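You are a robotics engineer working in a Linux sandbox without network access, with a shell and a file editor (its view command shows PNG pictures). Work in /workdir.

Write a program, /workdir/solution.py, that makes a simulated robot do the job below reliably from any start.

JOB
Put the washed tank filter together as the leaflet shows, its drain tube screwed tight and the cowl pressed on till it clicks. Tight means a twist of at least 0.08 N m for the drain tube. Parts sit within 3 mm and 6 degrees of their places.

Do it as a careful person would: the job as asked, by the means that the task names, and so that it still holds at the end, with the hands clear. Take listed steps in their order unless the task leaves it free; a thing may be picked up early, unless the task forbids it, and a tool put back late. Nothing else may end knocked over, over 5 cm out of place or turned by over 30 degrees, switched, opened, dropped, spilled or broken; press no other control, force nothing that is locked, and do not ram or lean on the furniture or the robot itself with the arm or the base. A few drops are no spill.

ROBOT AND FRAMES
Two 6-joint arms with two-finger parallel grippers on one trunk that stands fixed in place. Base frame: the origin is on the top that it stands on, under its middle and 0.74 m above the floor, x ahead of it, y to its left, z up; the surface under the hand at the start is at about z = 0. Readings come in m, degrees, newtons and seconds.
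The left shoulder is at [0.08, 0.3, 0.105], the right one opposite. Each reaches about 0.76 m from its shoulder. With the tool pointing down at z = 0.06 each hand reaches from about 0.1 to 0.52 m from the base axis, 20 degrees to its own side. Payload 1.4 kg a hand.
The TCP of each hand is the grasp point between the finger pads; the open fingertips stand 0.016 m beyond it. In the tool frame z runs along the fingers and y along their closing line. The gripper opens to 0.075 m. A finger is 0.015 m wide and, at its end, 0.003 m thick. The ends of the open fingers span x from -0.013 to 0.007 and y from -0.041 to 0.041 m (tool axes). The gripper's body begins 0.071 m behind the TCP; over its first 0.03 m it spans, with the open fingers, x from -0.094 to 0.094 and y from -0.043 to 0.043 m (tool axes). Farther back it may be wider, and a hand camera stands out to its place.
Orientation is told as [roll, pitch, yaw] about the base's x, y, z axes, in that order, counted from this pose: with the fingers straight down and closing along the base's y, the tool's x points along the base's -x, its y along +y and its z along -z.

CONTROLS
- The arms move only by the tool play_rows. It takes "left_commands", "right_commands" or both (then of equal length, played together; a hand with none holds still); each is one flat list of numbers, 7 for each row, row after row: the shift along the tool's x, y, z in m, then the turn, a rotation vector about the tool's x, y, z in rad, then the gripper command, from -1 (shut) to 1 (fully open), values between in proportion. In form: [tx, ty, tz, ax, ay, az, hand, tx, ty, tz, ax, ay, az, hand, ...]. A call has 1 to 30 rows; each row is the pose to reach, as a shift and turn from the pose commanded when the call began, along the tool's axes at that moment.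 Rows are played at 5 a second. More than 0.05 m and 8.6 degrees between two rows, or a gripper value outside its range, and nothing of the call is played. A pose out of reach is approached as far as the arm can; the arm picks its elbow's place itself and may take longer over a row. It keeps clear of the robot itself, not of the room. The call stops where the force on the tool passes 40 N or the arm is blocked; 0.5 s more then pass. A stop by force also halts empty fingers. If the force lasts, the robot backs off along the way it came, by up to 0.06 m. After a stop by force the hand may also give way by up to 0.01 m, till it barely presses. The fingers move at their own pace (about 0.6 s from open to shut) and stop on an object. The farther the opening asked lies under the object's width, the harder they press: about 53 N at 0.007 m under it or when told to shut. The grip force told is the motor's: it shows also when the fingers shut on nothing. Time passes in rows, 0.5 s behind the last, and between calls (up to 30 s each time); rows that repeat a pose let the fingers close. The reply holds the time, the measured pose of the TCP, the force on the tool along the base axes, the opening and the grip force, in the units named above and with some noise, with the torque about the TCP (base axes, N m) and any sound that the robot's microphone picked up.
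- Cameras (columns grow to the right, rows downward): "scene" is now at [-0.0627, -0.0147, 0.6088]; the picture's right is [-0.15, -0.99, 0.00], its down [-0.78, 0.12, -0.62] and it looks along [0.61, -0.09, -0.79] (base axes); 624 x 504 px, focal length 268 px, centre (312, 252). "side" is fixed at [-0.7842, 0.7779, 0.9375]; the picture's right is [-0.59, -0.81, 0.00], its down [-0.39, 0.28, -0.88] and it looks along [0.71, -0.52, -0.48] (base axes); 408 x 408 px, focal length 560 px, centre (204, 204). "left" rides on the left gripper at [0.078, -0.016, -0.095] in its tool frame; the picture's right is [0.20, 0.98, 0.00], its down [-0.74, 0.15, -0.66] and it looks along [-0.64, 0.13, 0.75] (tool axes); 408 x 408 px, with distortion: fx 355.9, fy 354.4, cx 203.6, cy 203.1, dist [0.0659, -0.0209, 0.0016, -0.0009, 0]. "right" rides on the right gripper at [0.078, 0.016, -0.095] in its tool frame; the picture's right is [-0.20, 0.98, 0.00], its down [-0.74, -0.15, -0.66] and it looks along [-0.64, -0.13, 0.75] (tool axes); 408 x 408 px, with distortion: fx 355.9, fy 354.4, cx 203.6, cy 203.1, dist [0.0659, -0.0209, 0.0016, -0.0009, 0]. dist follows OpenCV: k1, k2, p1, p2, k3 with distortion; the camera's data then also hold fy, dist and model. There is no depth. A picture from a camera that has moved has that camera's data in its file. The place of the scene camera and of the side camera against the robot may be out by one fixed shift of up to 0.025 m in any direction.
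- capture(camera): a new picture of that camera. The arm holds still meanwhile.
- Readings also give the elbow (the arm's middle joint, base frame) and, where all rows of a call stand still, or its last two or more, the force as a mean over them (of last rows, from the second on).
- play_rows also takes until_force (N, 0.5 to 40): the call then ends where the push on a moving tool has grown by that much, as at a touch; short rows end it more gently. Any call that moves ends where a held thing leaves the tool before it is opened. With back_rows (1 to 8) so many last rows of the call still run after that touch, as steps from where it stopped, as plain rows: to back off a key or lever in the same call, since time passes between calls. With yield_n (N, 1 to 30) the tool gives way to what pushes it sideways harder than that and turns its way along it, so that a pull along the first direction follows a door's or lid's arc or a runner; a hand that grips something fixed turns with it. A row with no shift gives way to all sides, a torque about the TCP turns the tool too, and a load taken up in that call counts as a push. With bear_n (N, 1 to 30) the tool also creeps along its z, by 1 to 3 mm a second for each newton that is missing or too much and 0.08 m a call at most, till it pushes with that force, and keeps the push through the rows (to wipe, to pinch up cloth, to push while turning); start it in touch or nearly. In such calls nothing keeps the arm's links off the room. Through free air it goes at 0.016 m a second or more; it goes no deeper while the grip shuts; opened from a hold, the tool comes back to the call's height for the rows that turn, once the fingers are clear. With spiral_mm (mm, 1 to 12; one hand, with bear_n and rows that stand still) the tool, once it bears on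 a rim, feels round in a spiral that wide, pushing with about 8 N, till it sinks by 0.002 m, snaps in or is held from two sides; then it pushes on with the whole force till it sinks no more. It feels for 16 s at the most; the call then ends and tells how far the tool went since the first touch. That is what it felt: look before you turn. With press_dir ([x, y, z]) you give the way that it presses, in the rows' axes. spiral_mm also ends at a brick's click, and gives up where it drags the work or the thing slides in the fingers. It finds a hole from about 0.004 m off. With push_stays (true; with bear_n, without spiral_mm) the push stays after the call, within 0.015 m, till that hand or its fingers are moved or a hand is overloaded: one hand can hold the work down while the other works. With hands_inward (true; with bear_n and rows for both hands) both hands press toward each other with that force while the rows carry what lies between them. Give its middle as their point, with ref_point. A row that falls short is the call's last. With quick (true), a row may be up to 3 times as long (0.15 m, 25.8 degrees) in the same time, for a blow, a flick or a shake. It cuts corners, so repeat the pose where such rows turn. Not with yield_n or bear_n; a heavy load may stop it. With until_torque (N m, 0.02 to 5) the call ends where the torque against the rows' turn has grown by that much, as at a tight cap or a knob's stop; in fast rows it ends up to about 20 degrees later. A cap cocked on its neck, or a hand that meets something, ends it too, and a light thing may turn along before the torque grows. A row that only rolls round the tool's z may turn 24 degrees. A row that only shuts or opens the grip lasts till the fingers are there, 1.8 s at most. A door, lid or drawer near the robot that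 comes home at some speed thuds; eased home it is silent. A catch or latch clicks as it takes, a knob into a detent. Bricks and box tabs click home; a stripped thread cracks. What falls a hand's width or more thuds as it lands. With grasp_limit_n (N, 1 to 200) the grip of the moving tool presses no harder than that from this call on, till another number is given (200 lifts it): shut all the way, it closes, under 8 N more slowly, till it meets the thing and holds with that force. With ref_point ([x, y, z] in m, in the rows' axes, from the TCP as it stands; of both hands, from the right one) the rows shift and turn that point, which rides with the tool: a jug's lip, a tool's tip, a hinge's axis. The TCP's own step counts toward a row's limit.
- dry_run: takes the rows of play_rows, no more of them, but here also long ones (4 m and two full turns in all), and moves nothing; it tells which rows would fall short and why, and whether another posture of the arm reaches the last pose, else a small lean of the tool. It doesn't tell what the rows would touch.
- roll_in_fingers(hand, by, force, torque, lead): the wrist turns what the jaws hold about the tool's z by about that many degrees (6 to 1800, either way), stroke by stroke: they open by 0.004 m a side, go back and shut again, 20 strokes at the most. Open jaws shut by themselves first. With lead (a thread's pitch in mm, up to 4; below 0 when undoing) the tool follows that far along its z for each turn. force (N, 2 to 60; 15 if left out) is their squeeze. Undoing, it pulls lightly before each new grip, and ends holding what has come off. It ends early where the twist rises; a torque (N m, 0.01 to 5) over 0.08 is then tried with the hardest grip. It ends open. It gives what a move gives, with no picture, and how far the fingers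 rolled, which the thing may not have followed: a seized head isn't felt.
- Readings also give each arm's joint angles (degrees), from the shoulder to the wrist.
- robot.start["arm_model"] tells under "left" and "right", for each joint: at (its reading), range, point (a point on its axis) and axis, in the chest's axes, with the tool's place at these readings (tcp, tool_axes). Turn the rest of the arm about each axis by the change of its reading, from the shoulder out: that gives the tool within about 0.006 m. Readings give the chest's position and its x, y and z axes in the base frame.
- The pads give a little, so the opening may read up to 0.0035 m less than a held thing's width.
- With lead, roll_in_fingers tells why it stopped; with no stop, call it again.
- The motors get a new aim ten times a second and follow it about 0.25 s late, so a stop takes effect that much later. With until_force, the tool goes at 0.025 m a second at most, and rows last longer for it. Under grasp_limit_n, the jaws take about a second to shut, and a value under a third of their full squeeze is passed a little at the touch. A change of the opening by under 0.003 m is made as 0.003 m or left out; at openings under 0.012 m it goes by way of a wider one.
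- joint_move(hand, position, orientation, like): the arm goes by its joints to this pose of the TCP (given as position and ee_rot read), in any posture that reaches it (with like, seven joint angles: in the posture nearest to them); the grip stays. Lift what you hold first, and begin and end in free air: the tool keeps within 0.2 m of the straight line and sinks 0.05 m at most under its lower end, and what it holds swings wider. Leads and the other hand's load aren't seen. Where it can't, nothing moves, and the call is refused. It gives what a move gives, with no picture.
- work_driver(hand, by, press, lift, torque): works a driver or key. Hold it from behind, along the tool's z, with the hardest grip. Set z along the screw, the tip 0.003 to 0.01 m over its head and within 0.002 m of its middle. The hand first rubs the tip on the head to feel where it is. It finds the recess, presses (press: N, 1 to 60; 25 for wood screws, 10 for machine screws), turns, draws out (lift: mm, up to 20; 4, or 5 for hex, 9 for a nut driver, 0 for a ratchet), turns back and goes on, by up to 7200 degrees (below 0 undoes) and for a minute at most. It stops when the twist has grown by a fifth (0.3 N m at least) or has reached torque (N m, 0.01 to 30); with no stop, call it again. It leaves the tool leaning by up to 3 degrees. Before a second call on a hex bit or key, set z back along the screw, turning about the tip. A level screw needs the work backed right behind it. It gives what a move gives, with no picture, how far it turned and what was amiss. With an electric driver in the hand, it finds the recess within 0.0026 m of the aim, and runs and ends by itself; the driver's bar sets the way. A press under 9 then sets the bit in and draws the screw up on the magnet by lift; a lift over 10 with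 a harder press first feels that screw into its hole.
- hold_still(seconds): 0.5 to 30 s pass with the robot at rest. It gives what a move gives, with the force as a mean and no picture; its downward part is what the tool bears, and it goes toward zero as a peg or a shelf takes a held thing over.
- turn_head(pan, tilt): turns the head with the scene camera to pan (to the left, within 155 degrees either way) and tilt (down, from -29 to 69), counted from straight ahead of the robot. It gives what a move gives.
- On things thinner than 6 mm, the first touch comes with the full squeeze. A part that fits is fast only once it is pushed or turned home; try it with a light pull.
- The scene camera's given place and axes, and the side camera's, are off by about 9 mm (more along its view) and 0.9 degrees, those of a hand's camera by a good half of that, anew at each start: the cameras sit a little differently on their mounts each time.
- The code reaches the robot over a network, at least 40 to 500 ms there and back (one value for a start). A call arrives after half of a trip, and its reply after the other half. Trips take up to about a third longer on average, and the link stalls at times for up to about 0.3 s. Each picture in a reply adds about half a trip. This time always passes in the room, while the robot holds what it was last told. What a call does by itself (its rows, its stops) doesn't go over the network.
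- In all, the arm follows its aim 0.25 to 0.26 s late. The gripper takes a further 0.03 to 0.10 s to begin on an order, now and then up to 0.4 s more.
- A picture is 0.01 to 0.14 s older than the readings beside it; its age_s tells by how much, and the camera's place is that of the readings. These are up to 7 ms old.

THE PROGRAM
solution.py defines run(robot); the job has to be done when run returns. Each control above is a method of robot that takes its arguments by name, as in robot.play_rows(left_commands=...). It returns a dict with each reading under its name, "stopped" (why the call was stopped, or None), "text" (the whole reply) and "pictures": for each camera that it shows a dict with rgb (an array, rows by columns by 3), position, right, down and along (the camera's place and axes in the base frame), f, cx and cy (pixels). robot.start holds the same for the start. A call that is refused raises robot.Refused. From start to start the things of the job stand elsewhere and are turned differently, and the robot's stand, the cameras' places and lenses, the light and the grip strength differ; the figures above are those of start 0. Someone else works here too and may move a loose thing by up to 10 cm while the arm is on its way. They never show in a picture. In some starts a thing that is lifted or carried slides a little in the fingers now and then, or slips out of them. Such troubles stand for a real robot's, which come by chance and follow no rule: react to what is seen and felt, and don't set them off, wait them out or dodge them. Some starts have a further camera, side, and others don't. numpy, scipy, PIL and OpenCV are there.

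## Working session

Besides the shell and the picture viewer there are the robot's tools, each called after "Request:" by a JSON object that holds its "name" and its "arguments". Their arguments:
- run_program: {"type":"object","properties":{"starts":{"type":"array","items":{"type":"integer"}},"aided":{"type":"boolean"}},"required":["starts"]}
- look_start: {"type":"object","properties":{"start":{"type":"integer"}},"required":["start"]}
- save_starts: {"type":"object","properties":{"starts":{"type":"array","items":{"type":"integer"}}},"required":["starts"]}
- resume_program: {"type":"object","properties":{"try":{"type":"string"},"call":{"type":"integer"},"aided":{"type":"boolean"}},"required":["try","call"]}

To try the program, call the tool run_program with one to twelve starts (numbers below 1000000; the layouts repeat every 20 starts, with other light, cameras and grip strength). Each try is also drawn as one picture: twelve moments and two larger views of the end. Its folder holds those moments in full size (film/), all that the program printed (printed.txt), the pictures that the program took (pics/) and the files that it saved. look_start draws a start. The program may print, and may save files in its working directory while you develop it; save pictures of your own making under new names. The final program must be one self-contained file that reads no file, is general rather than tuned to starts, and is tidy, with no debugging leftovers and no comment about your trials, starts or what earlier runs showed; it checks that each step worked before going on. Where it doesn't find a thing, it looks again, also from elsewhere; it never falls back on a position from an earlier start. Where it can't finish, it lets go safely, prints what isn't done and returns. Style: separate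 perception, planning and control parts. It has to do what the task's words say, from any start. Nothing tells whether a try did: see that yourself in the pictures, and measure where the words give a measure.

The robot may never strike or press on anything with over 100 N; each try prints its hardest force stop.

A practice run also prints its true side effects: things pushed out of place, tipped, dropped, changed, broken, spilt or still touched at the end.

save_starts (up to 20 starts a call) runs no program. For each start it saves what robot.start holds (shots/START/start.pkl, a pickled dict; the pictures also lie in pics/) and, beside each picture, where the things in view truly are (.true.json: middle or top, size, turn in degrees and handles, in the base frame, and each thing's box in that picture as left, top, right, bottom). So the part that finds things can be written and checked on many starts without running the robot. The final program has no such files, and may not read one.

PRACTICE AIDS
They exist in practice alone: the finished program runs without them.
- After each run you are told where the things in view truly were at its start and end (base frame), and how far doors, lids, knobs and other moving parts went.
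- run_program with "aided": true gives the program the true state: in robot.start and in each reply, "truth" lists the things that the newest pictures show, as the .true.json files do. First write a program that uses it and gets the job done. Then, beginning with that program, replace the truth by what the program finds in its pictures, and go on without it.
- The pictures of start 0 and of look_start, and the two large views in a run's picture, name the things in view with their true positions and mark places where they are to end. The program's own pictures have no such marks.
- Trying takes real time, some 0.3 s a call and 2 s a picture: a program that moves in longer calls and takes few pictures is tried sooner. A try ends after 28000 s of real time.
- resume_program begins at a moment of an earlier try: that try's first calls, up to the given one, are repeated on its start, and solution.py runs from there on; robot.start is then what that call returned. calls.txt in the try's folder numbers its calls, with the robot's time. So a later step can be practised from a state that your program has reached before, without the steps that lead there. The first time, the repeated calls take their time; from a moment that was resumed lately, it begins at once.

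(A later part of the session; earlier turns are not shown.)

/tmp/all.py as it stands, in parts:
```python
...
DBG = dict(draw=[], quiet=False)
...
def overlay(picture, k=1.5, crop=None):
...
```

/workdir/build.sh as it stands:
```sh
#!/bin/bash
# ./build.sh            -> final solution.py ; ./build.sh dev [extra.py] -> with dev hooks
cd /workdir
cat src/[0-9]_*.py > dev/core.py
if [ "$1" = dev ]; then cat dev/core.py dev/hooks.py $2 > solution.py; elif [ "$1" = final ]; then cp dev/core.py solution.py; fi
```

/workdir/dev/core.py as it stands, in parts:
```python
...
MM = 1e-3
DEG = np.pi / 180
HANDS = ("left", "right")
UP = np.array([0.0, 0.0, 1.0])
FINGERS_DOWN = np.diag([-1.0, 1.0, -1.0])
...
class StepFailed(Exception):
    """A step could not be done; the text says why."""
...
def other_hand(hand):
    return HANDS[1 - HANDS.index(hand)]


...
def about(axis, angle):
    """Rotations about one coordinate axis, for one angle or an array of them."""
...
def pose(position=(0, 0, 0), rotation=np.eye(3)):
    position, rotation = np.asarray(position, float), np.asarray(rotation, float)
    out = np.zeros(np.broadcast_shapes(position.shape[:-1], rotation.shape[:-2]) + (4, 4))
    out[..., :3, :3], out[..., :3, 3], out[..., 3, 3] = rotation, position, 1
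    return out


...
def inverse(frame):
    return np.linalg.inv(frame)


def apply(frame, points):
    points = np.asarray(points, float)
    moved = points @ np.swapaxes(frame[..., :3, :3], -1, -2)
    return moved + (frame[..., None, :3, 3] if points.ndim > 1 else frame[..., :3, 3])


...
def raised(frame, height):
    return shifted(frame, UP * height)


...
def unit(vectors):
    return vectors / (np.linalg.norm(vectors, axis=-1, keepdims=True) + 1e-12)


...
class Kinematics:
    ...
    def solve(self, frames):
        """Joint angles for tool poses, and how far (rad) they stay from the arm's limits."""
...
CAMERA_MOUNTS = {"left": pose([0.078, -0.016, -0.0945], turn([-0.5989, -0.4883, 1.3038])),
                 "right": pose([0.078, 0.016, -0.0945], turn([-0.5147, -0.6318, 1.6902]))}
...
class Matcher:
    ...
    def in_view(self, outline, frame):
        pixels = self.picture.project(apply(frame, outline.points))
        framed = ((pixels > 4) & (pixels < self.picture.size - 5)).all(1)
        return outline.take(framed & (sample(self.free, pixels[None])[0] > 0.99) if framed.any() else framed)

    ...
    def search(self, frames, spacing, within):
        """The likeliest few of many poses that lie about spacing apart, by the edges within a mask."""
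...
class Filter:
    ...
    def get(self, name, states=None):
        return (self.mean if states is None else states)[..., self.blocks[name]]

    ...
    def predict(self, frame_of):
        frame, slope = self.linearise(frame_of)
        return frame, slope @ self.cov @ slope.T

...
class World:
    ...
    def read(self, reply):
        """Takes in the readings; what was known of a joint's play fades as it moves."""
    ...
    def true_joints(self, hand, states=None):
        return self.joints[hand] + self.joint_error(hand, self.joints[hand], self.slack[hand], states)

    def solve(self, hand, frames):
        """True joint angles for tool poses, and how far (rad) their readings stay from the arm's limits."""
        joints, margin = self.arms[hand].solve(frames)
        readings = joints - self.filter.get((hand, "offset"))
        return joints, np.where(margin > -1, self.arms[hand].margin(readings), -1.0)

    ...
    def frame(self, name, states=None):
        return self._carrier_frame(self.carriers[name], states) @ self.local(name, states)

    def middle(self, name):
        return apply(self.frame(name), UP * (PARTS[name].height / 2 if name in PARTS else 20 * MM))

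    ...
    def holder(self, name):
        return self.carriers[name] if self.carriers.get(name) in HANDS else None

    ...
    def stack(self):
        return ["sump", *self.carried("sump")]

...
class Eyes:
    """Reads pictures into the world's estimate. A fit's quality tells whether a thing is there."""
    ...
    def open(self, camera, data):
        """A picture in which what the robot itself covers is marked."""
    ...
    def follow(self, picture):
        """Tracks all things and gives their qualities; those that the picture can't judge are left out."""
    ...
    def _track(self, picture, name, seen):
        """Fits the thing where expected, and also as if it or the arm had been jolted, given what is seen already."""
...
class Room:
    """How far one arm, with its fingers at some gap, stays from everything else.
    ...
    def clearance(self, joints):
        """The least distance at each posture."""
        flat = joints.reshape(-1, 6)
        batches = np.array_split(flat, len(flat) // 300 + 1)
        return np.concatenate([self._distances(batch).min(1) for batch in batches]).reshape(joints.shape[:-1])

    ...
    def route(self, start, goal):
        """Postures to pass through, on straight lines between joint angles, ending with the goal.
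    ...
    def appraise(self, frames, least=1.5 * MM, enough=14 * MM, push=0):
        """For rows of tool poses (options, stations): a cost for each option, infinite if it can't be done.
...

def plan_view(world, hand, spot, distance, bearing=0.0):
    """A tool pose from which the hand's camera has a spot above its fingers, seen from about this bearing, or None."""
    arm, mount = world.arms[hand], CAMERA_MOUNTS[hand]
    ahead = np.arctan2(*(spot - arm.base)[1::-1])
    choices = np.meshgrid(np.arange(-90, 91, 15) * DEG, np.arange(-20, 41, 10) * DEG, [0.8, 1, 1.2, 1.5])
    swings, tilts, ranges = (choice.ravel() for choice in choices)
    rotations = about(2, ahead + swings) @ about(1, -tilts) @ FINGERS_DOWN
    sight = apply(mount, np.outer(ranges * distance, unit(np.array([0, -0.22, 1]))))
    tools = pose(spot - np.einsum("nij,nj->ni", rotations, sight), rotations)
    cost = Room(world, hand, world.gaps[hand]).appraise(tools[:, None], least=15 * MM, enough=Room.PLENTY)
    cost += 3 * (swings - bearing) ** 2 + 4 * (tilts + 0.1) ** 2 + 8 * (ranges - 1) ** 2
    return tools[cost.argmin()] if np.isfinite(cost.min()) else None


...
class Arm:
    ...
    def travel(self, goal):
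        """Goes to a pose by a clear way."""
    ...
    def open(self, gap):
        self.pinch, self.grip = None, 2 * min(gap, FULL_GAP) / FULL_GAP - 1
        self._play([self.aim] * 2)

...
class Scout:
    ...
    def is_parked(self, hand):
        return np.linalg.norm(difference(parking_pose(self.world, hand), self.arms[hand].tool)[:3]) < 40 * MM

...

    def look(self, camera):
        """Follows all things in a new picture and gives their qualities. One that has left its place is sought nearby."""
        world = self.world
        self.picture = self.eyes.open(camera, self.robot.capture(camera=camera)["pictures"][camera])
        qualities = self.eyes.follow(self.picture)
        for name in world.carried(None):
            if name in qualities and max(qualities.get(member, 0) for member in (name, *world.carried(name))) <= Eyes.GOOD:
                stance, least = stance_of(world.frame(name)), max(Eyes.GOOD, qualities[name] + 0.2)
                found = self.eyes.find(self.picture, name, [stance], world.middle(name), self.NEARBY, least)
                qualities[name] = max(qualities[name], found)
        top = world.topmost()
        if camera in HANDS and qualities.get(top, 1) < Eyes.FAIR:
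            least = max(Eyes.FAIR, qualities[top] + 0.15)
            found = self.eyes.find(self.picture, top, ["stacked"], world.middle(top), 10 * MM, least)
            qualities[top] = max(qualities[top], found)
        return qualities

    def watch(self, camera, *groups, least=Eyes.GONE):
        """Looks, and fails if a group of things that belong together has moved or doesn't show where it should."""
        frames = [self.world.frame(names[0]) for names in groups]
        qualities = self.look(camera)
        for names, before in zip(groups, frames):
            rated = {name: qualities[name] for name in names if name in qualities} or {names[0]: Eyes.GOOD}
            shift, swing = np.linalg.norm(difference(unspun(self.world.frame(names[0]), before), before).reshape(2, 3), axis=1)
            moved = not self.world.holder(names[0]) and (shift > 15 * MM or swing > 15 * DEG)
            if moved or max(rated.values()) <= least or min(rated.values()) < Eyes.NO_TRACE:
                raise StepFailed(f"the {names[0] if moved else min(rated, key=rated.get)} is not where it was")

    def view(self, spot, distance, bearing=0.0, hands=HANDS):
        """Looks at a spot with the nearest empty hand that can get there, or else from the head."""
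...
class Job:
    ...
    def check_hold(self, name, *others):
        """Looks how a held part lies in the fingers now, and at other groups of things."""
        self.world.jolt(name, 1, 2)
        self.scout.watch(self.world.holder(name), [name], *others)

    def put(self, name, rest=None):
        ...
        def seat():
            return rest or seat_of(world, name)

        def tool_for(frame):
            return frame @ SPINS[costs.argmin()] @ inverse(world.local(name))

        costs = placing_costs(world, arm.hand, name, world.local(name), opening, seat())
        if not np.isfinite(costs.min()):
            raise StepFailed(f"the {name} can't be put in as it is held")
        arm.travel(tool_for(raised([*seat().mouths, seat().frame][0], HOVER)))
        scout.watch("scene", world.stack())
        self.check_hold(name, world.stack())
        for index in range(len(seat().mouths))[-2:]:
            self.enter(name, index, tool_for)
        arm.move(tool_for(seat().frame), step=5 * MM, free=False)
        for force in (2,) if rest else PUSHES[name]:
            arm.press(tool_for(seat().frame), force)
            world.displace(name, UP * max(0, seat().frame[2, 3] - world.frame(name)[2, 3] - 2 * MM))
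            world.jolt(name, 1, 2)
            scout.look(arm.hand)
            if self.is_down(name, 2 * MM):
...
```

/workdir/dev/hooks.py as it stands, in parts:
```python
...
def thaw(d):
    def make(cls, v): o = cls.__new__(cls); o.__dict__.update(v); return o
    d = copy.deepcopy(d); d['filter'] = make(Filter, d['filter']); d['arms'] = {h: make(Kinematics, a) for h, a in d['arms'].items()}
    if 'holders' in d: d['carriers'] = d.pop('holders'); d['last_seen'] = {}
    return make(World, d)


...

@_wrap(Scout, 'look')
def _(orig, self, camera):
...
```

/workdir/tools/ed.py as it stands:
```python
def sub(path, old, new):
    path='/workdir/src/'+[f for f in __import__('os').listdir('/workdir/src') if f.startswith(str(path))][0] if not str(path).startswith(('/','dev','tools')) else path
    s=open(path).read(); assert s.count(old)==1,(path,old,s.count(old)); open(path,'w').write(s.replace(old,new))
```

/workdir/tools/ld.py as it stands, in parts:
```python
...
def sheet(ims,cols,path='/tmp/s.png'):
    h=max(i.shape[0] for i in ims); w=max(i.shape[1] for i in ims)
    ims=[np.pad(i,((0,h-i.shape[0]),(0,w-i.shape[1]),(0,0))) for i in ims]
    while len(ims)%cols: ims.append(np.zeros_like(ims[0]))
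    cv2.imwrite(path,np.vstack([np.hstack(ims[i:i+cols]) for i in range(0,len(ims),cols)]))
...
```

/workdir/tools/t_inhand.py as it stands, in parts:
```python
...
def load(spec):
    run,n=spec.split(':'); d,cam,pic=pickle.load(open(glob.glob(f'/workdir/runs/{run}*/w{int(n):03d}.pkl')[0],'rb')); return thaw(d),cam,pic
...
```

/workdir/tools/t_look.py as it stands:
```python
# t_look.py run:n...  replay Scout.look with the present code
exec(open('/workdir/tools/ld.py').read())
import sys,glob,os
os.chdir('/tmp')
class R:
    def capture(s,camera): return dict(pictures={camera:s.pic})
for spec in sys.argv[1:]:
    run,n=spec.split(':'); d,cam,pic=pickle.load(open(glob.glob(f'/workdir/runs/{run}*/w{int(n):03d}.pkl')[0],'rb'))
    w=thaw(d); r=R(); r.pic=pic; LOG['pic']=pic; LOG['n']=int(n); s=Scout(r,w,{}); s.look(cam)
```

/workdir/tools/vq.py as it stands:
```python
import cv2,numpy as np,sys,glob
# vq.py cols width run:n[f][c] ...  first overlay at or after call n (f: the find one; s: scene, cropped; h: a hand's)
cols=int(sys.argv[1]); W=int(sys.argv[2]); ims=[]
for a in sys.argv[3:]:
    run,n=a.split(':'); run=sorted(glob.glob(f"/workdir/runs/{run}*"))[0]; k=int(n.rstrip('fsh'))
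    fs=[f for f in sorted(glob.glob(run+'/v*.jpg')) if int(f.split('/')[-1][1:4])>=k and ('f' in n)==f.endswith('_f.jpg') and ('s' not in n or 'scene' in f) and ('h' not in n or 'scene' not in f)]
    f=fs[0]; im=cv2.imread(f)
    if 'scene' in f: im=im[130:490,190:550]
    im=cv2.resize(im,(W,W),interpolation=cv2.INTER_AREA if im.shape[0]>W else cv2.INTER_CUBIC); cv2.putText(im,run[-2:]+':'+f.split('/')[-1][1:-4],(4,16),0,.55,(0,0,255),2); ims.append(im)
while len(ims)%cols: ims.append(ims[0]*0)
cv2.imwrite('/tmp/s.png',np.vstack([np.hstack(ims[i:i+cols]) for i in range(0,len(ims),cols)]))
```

```bash
cd /workdir && python3 - <<'EOF'
exec(open('/workdir/tools/ed.py').read())
sub(4,'''def plan_view(world, hand, spot, distance, bearing=0.0):
    """A tool pose from which the hand's camera has a spot above its fingers, seen from about this bearing, or None."""
''','''def plan_view(world, hand, spot, distance, bearing=0.0, other_postures=(None,)):
    """A tool pose from which the hand's camera has a spot above its fingers, seen from about this bearing, or None."""
''')
sub(4,'''    cost = Room(world, hand, world.gaps[hand]).appraise(tools[:, None], least=15 * MM, enough=Room.PLENTY)
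''','''    rooms = [Room(world, hand, world.gaps[hand], other_posture=posture) for posture in other_postures]
    cost = sum(room.appraise(tools[:, None], least=15 * MM, enough=Room.PLENTY) for room in rooms)
''')
sub(5,'''    def look(self, camera):
        """Follows all things in a new picture and gives their qualities. One that has left its place is sought nearby."""
        world = self.world
''','''    def attend(self, hand, spot, goal):
        """Aims the idle hand's camera at a spot too, out of the way of a hand that is going to a pose there."""
        world, idle = self.world, other_hand(hand)
        tool = plan_view(world, idle, spot, 0.28, other_postures=[world.true_joints(hand), world.solve(hand, goal)[0]])
        if tool is not None:
            with contextlib.suppress(StepFailed):
                self.arms[idle].travel(tool)
            self.look(hand)

    def look(self, camera):
        """Gives the things' qualities in a new picture. A hand that attends the one with this camera looks first."""
        if camera in HANDS and not self.is_parked(other_hand(camera)):
            self._read(other_hand(camera))
        return self._read(camera)

    def _read(self, camera):
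        """Follows all things in a new picture. One that has left its place is sought nearby."""
        world = self.world
''')
sub(5,'''                raise StepFailed(f"the {names[0] if moved else min(rated, key=rated.get)} is not where it was")
''','''                raise StepFailed(f"the {names[0] if moved else min(rated, key=rated.get)} is not where it was")
        return qualities
''')
sub(6,'''        self.scout.watch(self.world.holder(name), [name], *others)
''','''        return self.scout.watch(self.world.holder(name), [name], *others)
''')
sub(6,'''        """Looks how a held part lies in the fingers now, and at other groups of things."""
''','''        """Looks how a held part lies in the fingers now, and at other groups of things. Gives their qualities."""
''')
sub(6,'''        self.check_hold(name, world.stack())
        for index in''','''        in_view = self.check_hold(name, world.stack())
        if not rest and in_view.keys().isdisjoint(world.stack()):
            scout.attend(arm.hand, world.frame(name)[:3, 3], tool_for(seat().frame))
        for index in''')
EOF
sed -i "s/@_wrap(Scout, 'look')/@_wrap(Scout, '_read')/" dev/hooks.py; sed -i "s/s.look(cam)/s._read(cam)/" tools/t_look.py
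./build.sh >/dev/null; cat > tools/t_attend.py <<'EOF'
# the attending view for every lying-tube hover in earlier runs
exec(open('/workdir/tools/ld.py').read())
import sys,glob,os,re
os.chdir('/tmp')
for r in sys.argv[1:]:
  for d in sorted(glob.glob(f'/workdir/runs/{r}_*')):
    t=open(d+'/trace.txt').read()
    m=re.search(r'GRASP tube lying (\w+) .*?tilt (\d+)[^\n]*home.*?== #(\d+) enter tube',t,re.S)
    if not m: continue
    dd,cam,pic=pickle.load(open(f'{d}/w{int(m[3]):03d}.pkl','rb')); w=thaw(dd); hand=w.holder('tube'); idle=other_hand(hand)
    goal=raised(w.tool(hand),-0.104); ps=[w.true_joints(hand),w.solve(hand,goal)[0]]; spot=w.frame('tube')[:3,3]
    t0=time.time(); tool=plan_view(w,idle,spot,0.28,other_postures=ps)
    if tool is None: print(d,None); continue
    q=w.solve(idle,tool)[0]; c=tool@CAMERA_MOUNTS[idle]; v=spot-c[:3,3]; hv=spot-(w.tool(hand)@CAMERA_MOUNTS[hand])[:3,3]
    cl=[Room(w,idle,w.gaps[idle],other_posture=p).clearance(q[None])[0]*1e3 for p in ps]
    px=lambda p:(lambda x:(x[:2]/x[2]*355+204).round())(apply(inverse(c),p))
    try: n=len(Room(w,idle,w.gaps[idle],other_posture=ps[0]).route(w.true_joints(idle),q))
    except StepFailed: n=None
    print(d[-12:],hand,m[2],'dist %.2f elev %.0f angle %.0f'%(np.linalg.norm(v),np.arcsin(-v[2]/np.linalg.norm(v))/DEG,(np.arctan2(v[1],v[0])-np.arctan2(hv[1],hv[0]))/DEG),'clear',np.round(cl),'route',n,'sump',px(w.frame('sump')[:3,3]),'knurl',px(spot+.1*UP),'%.1fs'%(time.time()-t0))
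EOF
python3 tools/t_attend.py 025 026 036 037
```

```text
/workdir/runs/025_start41 None
/025_start53 right 90 dist 0.34 elev 22 angle -76 clear [43. 43.] route 1 sump [222.   6.] knurl [189. 233.] 0.1s
/025_start56 right 90 dist 0.34 elev 22 angle -78 clear [42. 42.] route 1 sump [222.   6.] knurl [189. 233.] 0.1s
/025_start58 right 80 dist 0.34 elev 22 angle -73 clear [44. 44.] route 2 sump [221.   5.] knurl [189. 233.] 0.1s
/026_start52 left 70 dist 0.34 elev 22 angle 77 clear [52. 60.] route 1 sump [186.   8.] knurl [219. 233.] 0.1s
/026_start59 right 60 dist 0.34 elev 22 angle -72 clear [38. 50.] route 2 sump [223.   6.] knurl [189. 233.] 0.1s
/workdir/runs/026_start61 None
/workdir/runs/036_start101 None
036_start107 left 80 dist 0.34 elev 32 angle 95 clear [57. 60.] route 1 sump [190.  24.] knurl [216. 230.] 0.1s
037_start112 left 60 dist 0.34 elev 22 angle 78 clear [48. 60.] route 1 sump [184.   6.] knurl [219. 233.] 0.1s
037_start113 right 90 dist 0.34 elev 22 angle -76 clear [42. 42.] route 1 sump [224.   8.] knurl [189. 233.] 0.1s
037_start116 right 90 dist 0.34 elev 22 angle -69 clear [42. 42.] route 1 sump [223.   6.] knurl [189. 233.] 0.1s
037_start118 right 70 dist 0.34 elev 22 angle -75 clear [44. 44.] route 2 sump [221.   4.] knurl [189. 233.] 0.1s
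037_start119 right 60 dist 0.34 elev 22 angle -75 clear [42. 50.] route 2 sump [221.   4.] knurl [189. 233.] 0.1s
/workdir/runs/037_start121 None
037_start127 right 80 dist 0.34 elev 22 angle -78 clear [47. 47.] route 1 sump [221.   5.] knurl [189. 233.] 0.1s
```

```bash
cd /workdir && sed -i "s/spot=w.frame('tube')\[:3,3\]/spot=w.middle(w.topmost())/; s/px(spot+.1\*UP)/px(w.frame('tube')[:3,3]+.1*UP)/; s/print(d,None)/print(d,None,hand,m[2],spot,w.tool(hand)[:3,2],(ps[0]\/DEG).round(),(ps[1]\/DEG).round(),w.solve(hand,goal)[1])/" tools/t_attend.py && python3 tools/t_attend.py 025 026 036 037; grep -n "def arm_balls" -A14 src/*.py; grep -n "HEAD_POST =" -A3 src/*.py
```

```text
/workdir/runs/025_start41 None right 90 [0.18 0.18 0.08] [0.18 0.98 0.  ] [ 74.  -2. 126. -34.  -6.   0.] [ 74.  12. 139. -61.  -6.   0.] 0.47162608172699416
/025_start53 right 90 dist 0.34 elev 32 angle -75 clear [30. 37.] route 2 sump [213.  58.] knurl [184. 288.] 0.1s
/025_start56 right 90 dist 0.34 elev 32 angle -78 clear [34. 41.] route 2 sump [213.  59.] knurl [184. 288.] 0.1s
/025_start58 right 80 dist 0.28 elev 22 angle -103 clear [45. 57.] route 1 sump [217.  36.] knurl [177. 325.] 0.1s
/026_start52 left 70 dist 0.34 elev 22 angle 77 clear [53. 60.] route 1 sump [193.  50.] knurl [228. 287.] 0.1s
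/026_start59 right 60 dist 0.34 elev 22 angle -58 clear [30. 39.] route 2 sump [215.  52.] knurl [180. 289.] 0.2s
/workdir/runs/026_start61 None right 90 [0.18 0.18 0.08] [0.2  0.98 0.02] [ 73.  -3. 127. -35.  -6.   0.] [ 73.  12. 140. -63.  -6.   0.] 0.4478580446600975
/workdir/runs/036_start101 None right 90 [0.18 0.18 0.08] [0.16 0.99 0.01] [ 73.  -1. 127. -36.  -8.   1.] [ 73.  14. 139. -64.  -8.   1.] 0.4270745979610566
036_start107 left 80 dist 0.34 elev 32 angle 95 clear [48. 60.] route 1 sump [196.  59.] knurl [225. 284.] 0.1s
037_start112 left 60 dist 0.34 elev 22 angle 78 clear [53. 59.] route 1 sump [192.  50.] knurl [229. 289.] 0.1s
037_start113 right 90 dist 0.34 elev 32 angle -90 clear [39. 39.] route 1 sump [213.  60.] knurl [182. 288.] 0.3s
037_start116 right 90 dist 0.28 elev 22 angle -100 clear [48. 55.] route 1 sump [217.  36.] knurl [176. 322.] 0.1s
037_start118 right 70 dist 0.28 elev 22 angle -106 clear [42. 44.] route 1 sump [217.  36.] knurl [178. 325.] 0.1s
037_start119 right 60 dist 0.34 elev 22 angle -60 clear [35. 41.] route 2 sump [215.  51.] knurl [181. 291.] 0.2s
/workdir/runs/037_start121 None right 90 [0.18 0.18 0.08] [0.28 0.96 0.01] [ 78.  -2. 127. -36.   4.  -0.] [ 78.  13. 139. -63.   4.  -0.] 0.4348849471676104
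037_start127 right 80 dist 0.28 elev 22 angle -107 clear [50. 60.] route 1 sump [217.  36.] knurl [175. 327.] 0.1s
src/2_models.py:227:def arm_balls(arm, joints):
src/2_models.py-228-    """Middles and radii of balls that cover an arm from its foot to its wrist."""
src/2_models.py-229-    bones = arm.skeleton(joints)
src/2_models.py-230-    foot = np.broadcast_to(arm.base * [1, 1, 0.3], bones[..., :1, :].shape)
src/2_models.py-231-    shares = np.linspace(0, 1, 5, endpoint=False)[:, None]
src/2_models.py-232-    links = [bones[..., i, None, :] * (1 - shares) + bones[..., i + 1, None, :] * shares for i in (0, 1)]
src/2_models.py-233-    radii = np.r_[55, 55, 45, 42, 42, 45, 55, 45, 40, 40, 40, 45, 45] * MM
src/2_models.py-234-    return np.concatenate([foot, *links, bones[..., 2:, :]], -2), radii
src/2_models.py:208:HEAD_POST = np.array([[0, 0, 0.03], [-0.02, 0, 0.2], [-0.05, 0, 0.4], [-0.07, 0, 0.6]])
src/2_models.py-209-
src/2_models.py-210-
src/2_models.py-211-def gripper_blocks(hand, gap):
```

```bash
cd /workdir && cat > /tmp/t1.py <<'EOF'
exec(open('/workdir/tools/ld.py').read())
import glob,re
d='/workdir/runs/037_start121'; t=open(d+'/trace.txt').read()
m=re.search(r'GRASP tube lying (\w+) .*?tilt (\d+)[^\n]*home.*?== #(\d+) enter tube',t,re.S)
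dd,cam,pic=pickle.load(open(f'{d}/w{int(m[3]):03d}.pkl','rb')); w=thaw(dd); hand='left'; spot=w.middle('basket')
ps=[w.true_joints('right'),w.solve('right',raised(w.tool('right'),-0.104))[0]]
arm, mount = w.arms[hand], CAMERA_MOUNTS[hand]; print(arm.base, spot)
ahead = np.arctan2(*(spot - arm.base)[1::-1]); print(ahead/DEG)
choices = np.meshgrid(np.arange(-180, 181, 15) * DEG, np.arange(-40, 71, 10) * DEG, [0.5,0.65,0.8, 1, 1.2, 1.5])
swings, tilts, ranges = (choice.ravel() for choice in choices)
rotations = about(2, ahead + swings) @ about(1, -tilts) @ FINGERS_DOWN
sight = apply(mount, np.outer(ranges * .28, unit(np.array([0, -0.22, 1]))))
tools = pose(spot - np.einsum("nij,nj->ni", rotations, sight), rotations)
rooms=[Room(w, hand, w.gaps[hand], other_posture=p) for p in ps]
cost = sum(r.appraise(tools[:, None], least=15 * MM, enough=Room.PLENTY) for r in rooms)
for i in np.argsort(cost)[:15]:
    if np.isfinite(cost[i]): q=w.solve(hand,tools[i])[0]; print('%.1f'%cost[i],round(swings[i]/DEG),round(tilts[i]/DEG),ranges[i],tools[i,:3,3],(q/DEG).round(),[r.clearance(q[None])*1e3 for r in rooms])
print((w.solve(hand,tools)[1]>4*DEG).sum(),np.isfinite(cost).sum())
EOF
python3 /tmp/t1.py; python3 tools/vq.py 3 520 037_start121:$(grep -m1 "enter tube" runs/037_start121/trace.txt | sed 's/== #\([0-9]*\).*/\1-1/' | bc)s; for s in 025_start41 026_start61 036_start101 037_start121; do echo $s; sed -n '/put tube/,/screw_tube/p' runs/$s/trace.txt | grep "look scene\|look right corr\|^==\|Setb" | cut -c1-130 | head -12; done
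```

```text
[0.06 0.3  0.11] [0.18 0.18 0.08]
-45.22607781753371
194 0
025_start41
== #152 put tube  (303s)
  #155 look scene corr None: board q0.89 n71 s0 | basket q0.84 n54 s0 | sump q0.54 n108 s0 | cowl q0.88 n46 s0 | mesh q0.53 n38 s0
  #156 look right corr [0. 0. 0.]: 
== #156 enter tube  (313s)
  #158 look right corr [ 0. -0.  0.]: tube q0.91 n38 s0
  #161 look right corr [-0. -0. -0.]: tube q0.93 n35 s0
  #163 look right corr [ 0.49  1.21 -2.15]: basket q0.79 n115 s9 | mesh q0.91 n32 s4
== #163 enter tube  (324s)
  #165 look right corr [ 1.01 -0.45 -0.18]: basket q0.90 n130 s9 | mesh q0.86 n71 s3
  #168 look right corr [-0.47  0.06 -0.12]: basket q0.91 n129 s1 | mesh q0.84 n75 s3
  #172 look right corr [-0.84  0.81 -0.39]: basket q0.88 n116 s9 | mesh q0.85 n79 s6
  #176 look right corr [ 1.38 -0.14  0.43]: basket q0.92 n108 s2 | mesh q0.86 n83 s2
026_start61
== #160 put tube  (400s)
  #164 look scene corr None: basket q0.86 n66 s0 | board q0.92 n61 s0 | sump q0.54 n116 s0 | cowl q0.85 n48 s0 | mesh q0.21 n38 s0
  #165 look right corr [0. 0. 0.]: 
== #165 enter tube  (415s)
  #167 look right corr [0. 0. 0.]: 
  #176 look right corr [-0.   -0.    0.01]: tube!(0.00) q0.43 n67 s7
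  #184 look right corr [0. 0. 0.]: tube q0.24 n68 s4
Setback: the tube is not where it was
== #184 recover   (471s)
  #188 look scene corr None: basket q0.82 n115 s2 | board q0.93 n138 s0 | sump q0.55 n147 s0 | mesh q0.33 n58 s0 | cowl q0.82 n48 
== #190 fit tube  (496s)
Setback: there is no place to put the tube down
036_start101
== #155 put tube  (381s)
  #158 look scene corr None: basket q0.87 n75 s0 | board q0.89 n101 s0 | sump q0.47 n145 s0 | cowl q0.87 n61 s0 | mesh q0.46 n43 s
  #159 look right corr [0. 0. 0.]: 
== #159 enter tube  (394s)
  #161 look right corr [-0. -0.  0.]: tube q0.95 n37 s0
  #164 look right corr [ 0. -0.  0.]: tube q0.87 n35 s0
  #167 look right corr [-0.31  1.17 -1.77]: basket q0.84 n113 s8 | mesh q0.54 n40 s6 | tube q0.96 n19 s0
== #167 enter tube  (412s)
  #169 look right corr [-0.56  0.41 -0.53]: basket q0.95 n114 s3 | mesh!(0.63) q0.90 n63 s1
  #172 look right corr [-0.76  0.5   0.14]: basket q0.92 n111 s11 | mesh q0.91 n67 s1
  #176 look right corr [-1.04  0.9  -0.2 ]: basket q0.88 n99 s6 | mesh q0.82 n73 s4
  #180 look right corr [-0.   -0.2  -0.17]: basket q0.93 n90 s1 | mesh q0.83 n75 s3
037_start121
== #173 put tube  (332s)
  #176 look scene corr None: board q0.95 n50 s0 | basket q0.86 n44 s0 | sump q0.49 n94 s0 | cowl q0.62 n29 s0 | mesh q0.60 n20 s0
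  #177 look right corr [ 0.  0. -0.]: tube q0.91 n33 s1
== #177 enter tube  (341s)
  #179 look right corr [ 0. -0.  0.]: tube q0.80 n36 s1
  #183 look right corr [ 0.  0. -0.]: tube q0.79 n32 s0
  #186 look right corr [ 0.65  0.63 -0.24]: basket q0.80 n102 s7 | mesh q0.54 n44 s7
== #186 enter tube  (353s)
  #188 look right corr [-1.43  0.88 -0.16]: basket q0.90 n107 s7 | mesh!(0.58) q0.90 n69 s1
  #197 look right corr [-1.89  0.8   0.04]: basket q0.87 n99 s9 | mesh q0.88 n74 s1
  #206 look right corr [-0.89  0.51  0.25]: basket q0.94 n85 s4 | mesh q0.85 n75 s1
  #208 look right corr [-0.65 -0.23 -2.5 ]: basket!(0.14) q0.71 n121 s7bash: bc: command not found
Traceback (most recent call last):
  File "/workdir/tools/vq.py", line 5, in <module>
    run,n=a.split(':'); run=sorted(glob.glob(f"/workdir/runs/{run}*"))[0]; k=int(n.rstrip('fsh'))
                                                                             ~~~^^^^^^^^^^^^^^^^^
ValueError: invalid literal for int() with base 10: ''
```

View /tmp/s.png

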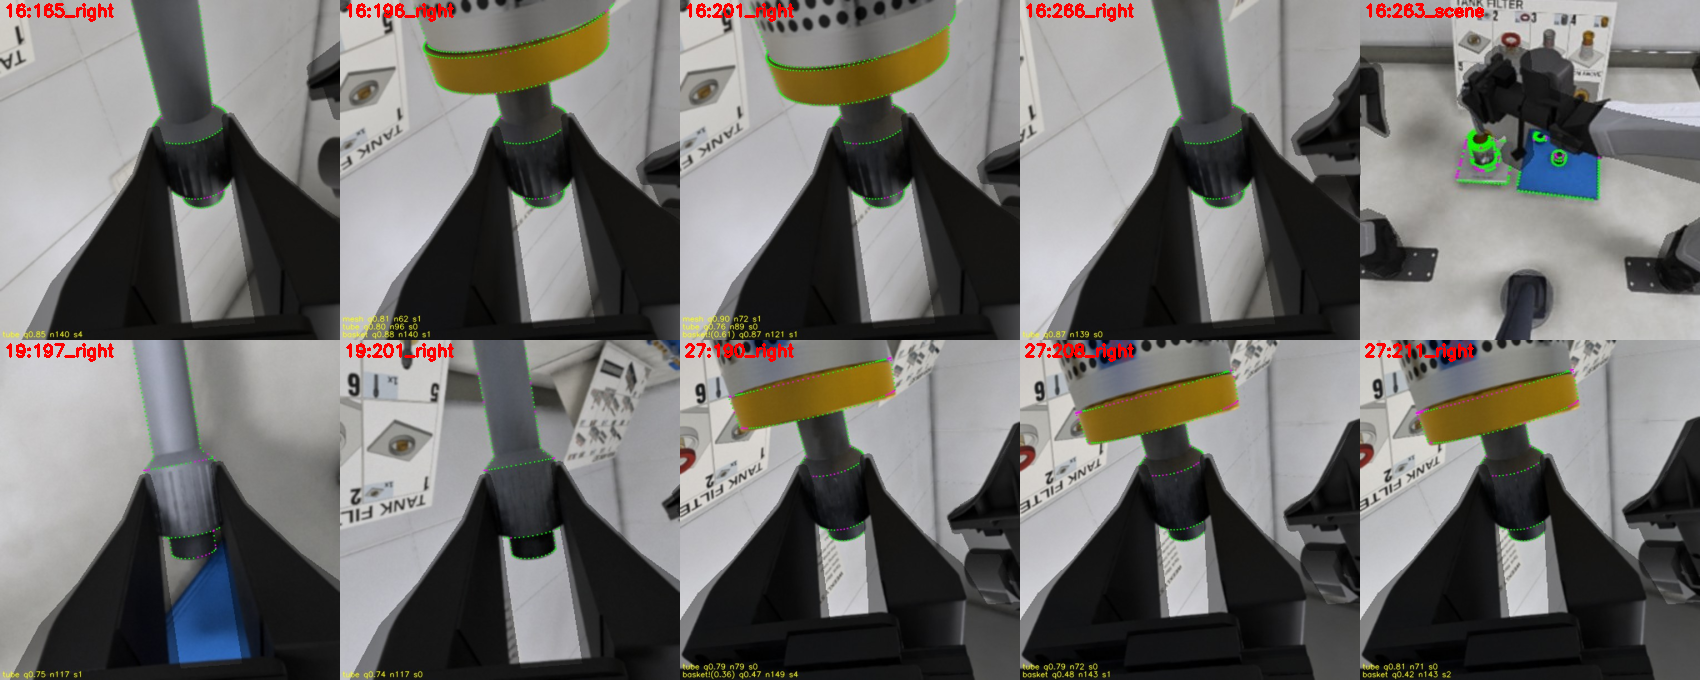

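```bash
cd /workdir && cat > /tmp/t2.py <<'EOF'
exec(open('/workdir/tools/ld.py').read())
import glob,re,os
os.chdir('/tmp'); ims=[]
for d in sorted(sum([glob.glob(f'/workdir/runs/{r}_*') for r in ('025','026','036','037')],[])):
    t=open(d+'/trace.txt').read()
    m=re.search(r'GRASP tube lying (\w+) .*?tilt (\d+)[^\n]*home.*?== #(\d+) enter tube',t,re.S)
    if not m: continue
    n=int(m[3]); later=re.search(r'look \w+ corr (\[[^\]]*\]): [^\n]*basket',t[m.end():])
    dd,cam,pic=pickle.load(open(f'{d}/w{n:03d}.pkl','rb')); w=thaw(dd); e=Eyes(w); DBG['draw']=[]; p=e.open(cam,pic); e.follow(p)
    if d[-3:] in('121',): ims.append(cv2.resize(overlay(p,1.5)[0],(400,400)))
    _,cam2,pic2=pickle.load(open(f'{d}/w{n-1:03d}.pkl','rb')); DBG['draw']=[]; p=e.open(cam2,pic2); a=w.frame('tube')
    q=e._track(p,'tube',set()); sd=np.sqrt(np.diag(w.filter.predict(lambda s:inverse(w.frame('sump',s))@w.frame('tube',s))[1]))[:3]*1e3
    im,tx=overlay(p,3,(130,130,330,330)); ims.append(cv2.resize(im,(400,400)))
    print(d[-12:],cam2,tx,(w.frame('tube')-a)[:3,3]*1e3,'sd',sd,'later',later and later[1])
sheet(ims[-10:],5)
EOF
python3 /tmp/t2.py
```

```text
/025_start41 scene tube q0.62 n32 s1 [-0.84 -1.5  -2.07] sd [2.08 2.07 1.79] later [ 0.49  1.21 -2.15]
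/025_start53 scene tube q0.62 n16 s1 [ 1.22 -2.17 -1.55] sd [1.48 0.93 2.05] later [ 0.97  1.2  -4.39]
/025_start56 scene tube q0.63 n36 s2 [-0.7  -2.13 -3.66] sd [1.41 0.66 1.42] later [ 1.25  1.17 -5.43]
/025_start58 scene  [0. 0. 0.] sd [2.41 2.07 3.22] later [ 2.25  0.17 -4.33]
/026_start52 scene tube q0.79 n38 s0 [-0.13  0.42 -0.31] sd [1.08 0.5  1.36] later [-0.44 -0.17 -1.21]
/026_start59 scene tube q0.83 n36 s7 [-5.55  2.79 -2.7 ] sd [1.46 0.58 1.78] later [-4.99  1.47 -2.85]
/026_start61 scene tube q0.69 n46 s2 [ 5.95 -1.98  0.31] sd [1.7  1.36 2.4 ] later [-0.08  0.54  0.08]
036_start101 scene tube q0.62 n48 s2 [-1.42 -3.15 -2.82] sd [2.   1.93 1.69] later [-0.31  1.17 -1.77]
036_start107 scene tube q0.75 n59 s1 [-0.71  0.25 -1.93] sd [0.94 0.52 1.06] later [ 0.37 -0.16 -0.11]
037_start112 scene tube q0.65 n30 s1 [-1.4   1.57 -2.07] sd [1.34 0.68 1.67] later [-0.62  0.36 -4.03]
037_start113 scene tube q0.67 n30 s1 [-0.99  0.81 -0.77] sd [1.38 0.84 1.52] later [-0.93  1.68 -2.82]
037_start116 scene  [0. 0. 0.] sd [2.14 2.01 3.25] later [ 0.59  3.17 -5.72]
037_start118 scene tube q0.81 n25 s1 [ 0.84 -1.77 -1.91] sd [1.22 0.56 1.53] later [ 1.13 -0.58 -3.97]
037_start119 scene tube q0.86 n27 s6 [-6.9   1.66 -2.84] sd [1.46 0.74 1.83] later [ 0.14 -0.95  0.69]
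037_start121 scene tube q0.46 n31 s1 [ 0.56 -1.05 -1.58] sd [1.38 1.22 1.6 ] later [ 0.65  0.63 -0.24]
037_start127 scene tube q0.84 n20 s2 [-3.63 -0.68 -3.28] sd [1.42 0.8  1.55] later [-0.79 -0.65 -5.81]
```

View /tmp/s.png

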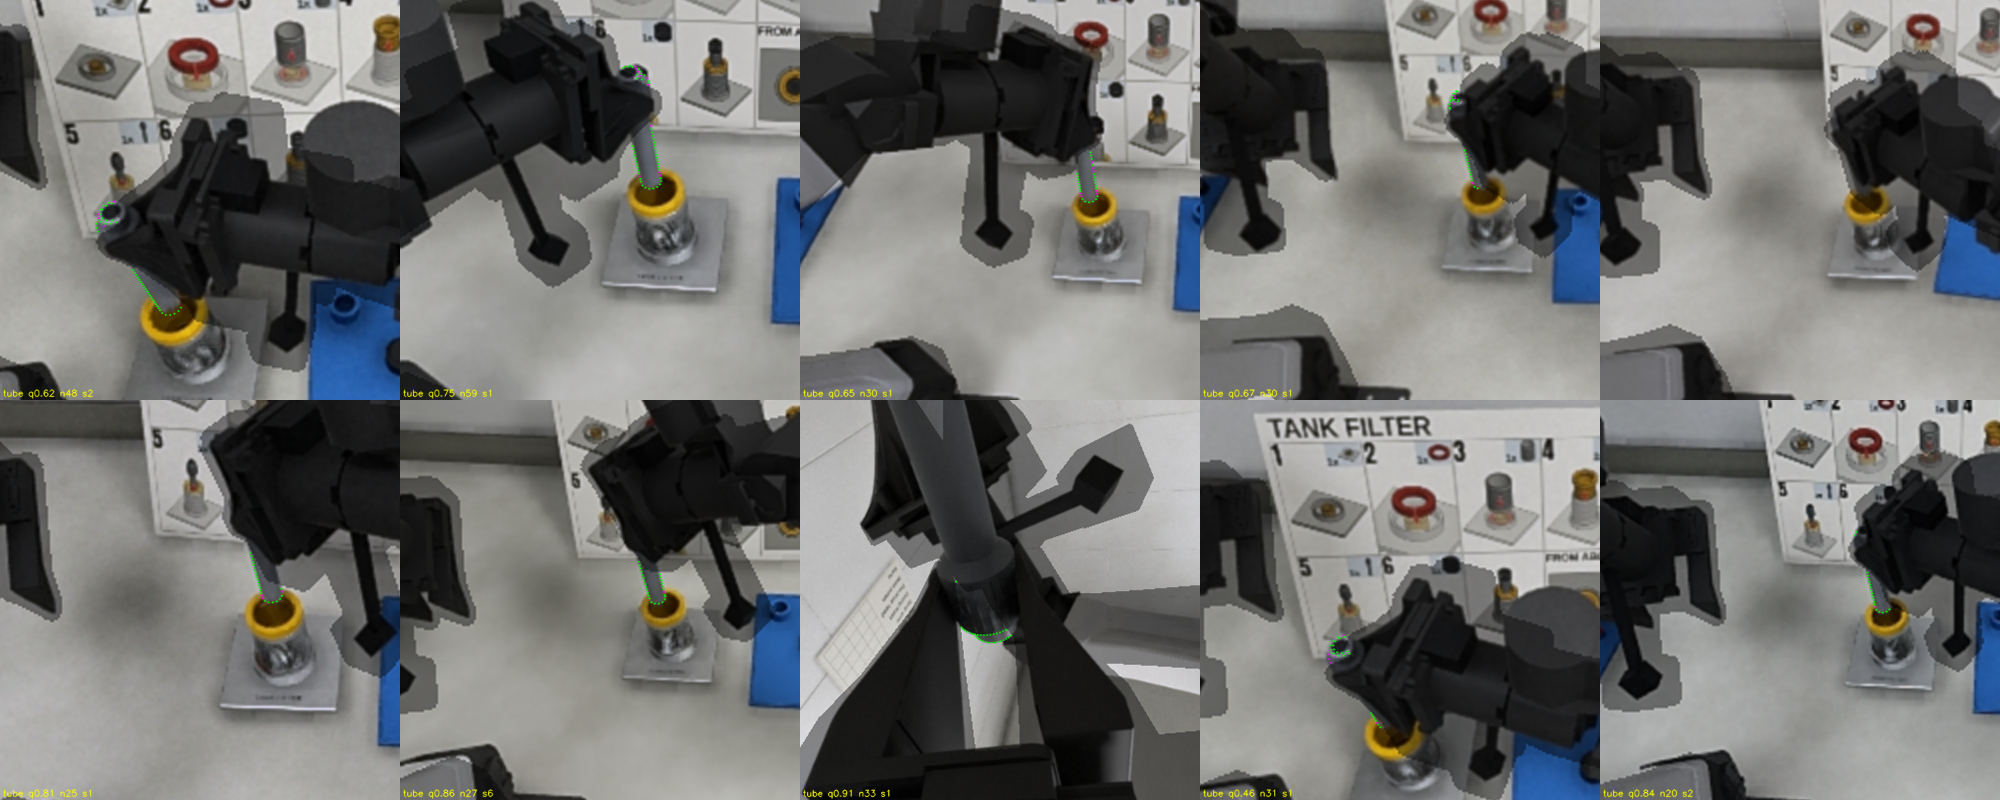

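```bash
cd /workdir && cat > /tmp/t3.py <<'EOF'
exec(open('/workdir/tools/ld.py').read())
import glob,re,os
rows=[]
for d in sorted(sum([glob.glob(f'/workdir/runs/{r}_*') for r in ('025','026','036','037')],[])):
    t=open(d+'/trace.txt').read()
    m=re.search(r'GRASP tube lying (\w+) .*?tilt (\d+)[^\n]*home',t)
    w=thaw(pickle.load(open(sorted(glob.glob(d+'/w*.pkl'))[-1],'rb'))[0]); f=w.filter
    for h in HANDS:
        b=f.blocks[(h,'sag')]; sd=np.sqrt(np.diag(f.cov)[b])/DEG
        rows.append((f.mean[b]/DEG,sd))
        if m and m[1]==h: print(d[-12:],h,m[2],f.mean[b]/DEG,'sd',sd,'offset',f.get((h,'offset'))/DEG)
M=np.array([r[0] for r in rows]);S=np.array([r[1] for r in rows]); ok=S[:,0]<2.9
print(M[ok].mean(0),M[ok].std(0),S[ok].mean(0))
EOF
python3 /tmp/t3.py; grep -n "def loaded" -B1 -A14 src/1_geometry.py; grep -n "STIFF" src/*.py | head -3;  grep -n "def skeleton" -A10 src/1_geometry.py
```

```text
/025_start41 right 90 [3.03 0.57 2.05] sd [1.1  2.7  2.62] offset [-1.06 -0.37  0.99 -0.19 -1.8  -0.67]
/025_start53 right 90 [ 1.03 -0.83  1.56] sd [1.29 2.83 2.69] offset [ 3.1   0.29 -0.65  0.65  0.96 -0.69]
/025_start56 right 90 [-0.63 -2.54  1.82] sd [1.32 2.56 2.66] offset [ 0.78  0.88 -0.37  2.28  2.53 -3.55]
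/025_start58 right 80 [1.41 1.84 1.44] sd [1.44 2.63 2.62] offset [ 2.03  0.8  -1.37 -2.29  2.86  0.98]
/026_start47 right 70 [0.59 2.5  1.9 ] sd [0.94 2.29 2.7 ] offset [-2.19  0.84 -0.52  3.22 -0.97 -4.1 ]
/026_start52 left 70 [ 2.95  4.63 -0.93] sd [0.49 1.62 2.12] offset [ 0.09 -0.09 -0.24  0.6   1.82  3.83]
/026_start59 right 60 [2.11 0.68 2.6 ] sd [1.58 2.2  2.67] offset [-2.5   1.15 -0.92  2.08  0.98  3.41]
/026_start61 right 90 [3.47 0.18 0.65] sd [1.26 2.9  2.93] offset [-1.18 -0.41  1.19 -0.48 -1.66 -0.46]
036_start101 right 90 [2.93 0.46 1.46] sd [1.16 2.6  2.71] offset [-0.83 -0.07  0.83  0.09 -2.12 -0.85]
036_start107 left 80 [2.83 1.5  1.12] sd [0.53 1.95 2.29] offset [-1.7  -0.12 -0.57 -1.9   0.5   0.03]
037_start112 left 60 [2.98 4.32 1.49] sd [0.55 1.71 2.27] offset [ 0.27 -0.26 -0.13  0.46  1.79  3.99]
037_start113 right 90 [ 1.82 -0.32  2.9 ] sd [1.17 2.7  2.6 ] offset [ 2.47 -0.29  0.05  0.27  0.91 -0.67]
037_start116 right 90 [-0.43  1.15  3.08] sd [1.02 2.03 2.33] offset [ 0.79  1.06 -0.86  2.41  2.32 -3.36]
037_start118 right 70 [2.29 1.16 1.85] sd [1.43 2.44 2.55] offset [ 1.96  0.41 -1.09 -2.18  2.92  1.3 ]
037_start119 right 60 [ 3.99 -0.64  0.99] sd [1.58 1.88 2.52] offset [-2.42  0.94 -0.5   1.86  0.75  3.16]
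037_start121 right 90 [3.54 1.59 1.46] sd [0.75 2.51 2.7 ] offset [-0.92 -0.1   0.65 -0.   -1.89 -0.75]
037_start127 right 80 [1.75 0.89 2.59] sd [1.66 2.74 2.73] offset [-2.74  0.62 -0.46  3.42 -0.8  -4.41]
[2.37 1.4  1.01] [1.07 1.18 0.79] [0.9  2.46 2.63]
198-
199:    def loaded(self, joints, force):
200-        """The aims with which the soft arm bears down with this force where it is held at rows of joint angles."""
201-        tips = self.forward(joints[:, None] + 1e-6 * np.eye(7, 6, -1))[..., 2, :] @ [0, 0, FINGERTIP, 1]
202-        return joints - force * (tips[:, 1:] - tips[:, :1]) / 1e-6 / self.STIFFNESS
203-
204-    def margin(self, joints):
205-        free = np.minimum(joints - self.limits[:, 0], self.limits[:, 1] - joints).min(-1)
206-        return np.minimum(free, joints[..., 2] - self.crook - 10 * DEG)
src/1_geometry.py:135:    STIFFNESS = np.array([78, 78, 78, 20, 20, 20])
src/1_geometry.py:202:        return joints - force * (tips[:, 1:] - tips[:, :1]) / 1e-6 / self.STIFFNESS
161:    def skeleton(self, joints):
162-        """Shoulder, elbow, forearm end and wrist."""
163-        joints = np.asarray(joints)
164-        pitch = np.cumsum(joints[..., 1:4], -1) - [0, self.crook, 0]
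165-        lengths = [self.upper, self.fore, self.link]
166-        lead = np.zeros(joints.shape[:-1] + (1,))
167-        out = self.offset + np.concatenate([lead, np.cumsum(np.sin(pitch) * lengths, -1)], -1)
168-        high = np.concatenate([lead, np.cumsum(np.cos(pitch) * lengths, -1)], -1)
169-        return self.base + np.stack([out * np.cos(joints[..., :1]), out * np.sin(joints[..., :1]), high], -1)
170-
171-    def forward(self, joints):
```

```bash
cd /workdir && cat > /tmp/t4.py <<'EOF'
exec(open('/workdir/tools/ld.py').read())
import glob,re,os
for sel in ('left','right'):
  A=np.zeros((4,4));b=np.zeros(4)
  for d in sorted(sum([glob.glob(f'/workdir/runs/{r}_*') for r in ('025','026','036','037')],[])):
    w=thaw(pickle.load(open(sorted(glob.glob(d+'/w*.pkl'))[-1],'rb'))[0]); f=w.filter
    i=np.r_[f.blocks[(sel,'sag')],f.blocks[(sel,'backlash')]]; P0=np.diag([3,3,3,.1])**2
    A+=np.eye(4)-f.cov[np.ix_(i,i)]/DEG**2@np.linalg.inv(P0); b+=f.mean[i]/DEG-[0,0,0,.2]
  print(sel,np.linalg.solve(A,b)+[0,0,0,.2],np.sqrt(np.diag(np.linalg.inv(A)@P0)))
EOF
python3 /tmp/t4.py
```

```text
left [2.54 4.26 1.78 0.01] [0.46 0.75 0.9  0.02]
right [ 2.92 -0.12  9.12  0.02] [0.69 1.47 1.68 0.02]
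```

```bash
cd /workdir && cat > /tmp/t5.py <<'EOF'
exec(open('/workdir/tools/ld.py').read())
import glob,re,os
for sel in ('left','right'):
  o=[]
  for d in sorted(sum([glob.glob(f'/workdir/runs/{r}_*') for r in ('036','037')],[])):
    w=thaw(pickle.load(open(sorted(glob.glob(d+'/w*.pkl'))[-1],'rb'))[0]); f=w.filter
    i=f.blocks[(sel,'backlash')]; o.append((f.mean[i][0]/DEG,f.cov[i,i][0,0]**.5/DEG))
  o=np.array(o); print(sel,o[:,0],o[:,1].mean())
EOF
python3 /tmp/t5.py
```

```text
left [-0.   -0.    0.02  0.03  0.02 -0.01  0.02 -0.01  0.03  0.   -0.03 -0.01 -0.    0.02  0.04  0.03  0.02  0.01  0.    0.04  0.04 -0.06  0.01 -0.01] 0.013965224127066968
right [ 0.13  0.02  0.1   0.2   0.14  0.2   0.2   0.13  0.2   0.2   0.2   0.2   0.15  0.2   0.08  0.2   0.08  0.06  0.2  -0.03  0.06 -0.02  0.2   0.02] 0.06849546517142889
```

```bash
cd /workdir && grep -n "slack\|BACKLASH\|backlash" src/*.py dev/hooks.py | cut -c1-150; grep -n "picture.free\|self.free" src/*.py | cut -c1-170; grep -n "def attend" -A10 src/5_control.py; grep -n "attend" src/6_job.py
```

```text
src/3_perception.py:350:    BACKLASH = 0.2 * DEG
src/3_perception.py:356:        self.slack = dict.fromkeys(HANDS, 0.0)
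src/3_perception.py:362:            self.filter.put((hand, "backlash"), [self.BACKLASH], [[(0.1 * DEG) ** 2]])
src/3_perception.py:372:            self.slack[hand] = np.clip(self.slack[hand] + moved[0] / self.BACKLASH, -1, 1)
src/3_perception.py:377:    def joint_error(self, hand, joints, slack, states=None):
src/3_perception.py:378:        """True minus read joint angles: fixed offsets, sag under the arm's weight, backlash and play."""
src/3_perception.py:383:        error[..., :1] -= self.filter.get((hand, "backlash"), states) * slack
src/3_perception.py:387:        return self.joints[hand] + self.joint_error(hand, self.joints[hand], self.slack[hand], states)
src/5_control.py:80:        slack, aims = world.slack[hand], []
src/5_control.py:82:            slack = np.clip(slack + change / (0.02 * DEG), -1, 1)
src/5_control.py:83:            reading = posture - world.joint_error(hand, posture, slack)
src/5_control.py:84:            aims.append(posture - world.joint_error(hand, reading, slack))
src/3_perception.py:30:        self.free = np.ones(self.rgb.shape[:2], np.float32)
src/3_perception.py:64:        return self.free * cv2.dilate((contrast > 0.08).astype(np.float32), np.ones((3, 3)))
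src/3_perception.py:144:        self.picture, self.thing, self.others, self.free = picture, thing, others, free
src/3_perception.py:159:        return outline.take(framed & (sample(self.free, pixels[None])[0] > 0.99) if framed.any() else framed)
src/3_perception.py:232:            scores = self.picture.rate(outline.thinned(150), frames, blur, self.free)
src/3_perception.py:250:        blur, free = self.reach(np.median(frames, 0), spacing) / 4, self.free * within
src/3_perception.py:575:                picture.cover(picture.free, apply(to_camera @ world.tool(hand), block), 3)
src/3_perception.py:580:                picture.cover(picture.free, np.concatenate(pair), 1)
src/3_perception.py:586:        picture.free[int(0.85 * picture.size[1]):] = 0
src/3_perception.py:591:        matcher = Matcher(picture, Thing(Fingers(world.gaps[hand])), [], picture.free)
src/3_perception.py:613:            matcher, frame = self._matcher(picture, name, picture.free), self._frame_of(picture, name)(None)
src/3_perception.py:629:        matcher, held = self._matcher(picture, name, picture.free), world.holder(name)
src/3_perception.py:665:        world, free = self.world, picture.free.copy()
src/3_perception.py:694:        within = picture.changes_since(since) if since else np.ones_like(picture.free)
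201:    def attend(self, hand, spot, goal):
202-        """Aims the idle hand's camera at a spot too, out of the way of a hand that is going to a pose there."""
203-        world, idle = self.world, other_hand(hand)
204-        tool = plan_view(world, idle, spot, 0.28, other_postures=[world.true_joints(hand), world.solve(hand, goal)[0]])
205-        if tool is not None:
206-            with contextlib.suppress(StepFailed):
207-                self.arms[idle].travel(tool)
208-            self.look(hand)
209-
210-    def look(self, camera):
211-        """Gives the things' qualities in a new picture. A hand that attends the one with this camera looks first."""
148:            scout.attend(arm.hand, world.frame(name)[:3, 3], tool_for(seat().frame))
```

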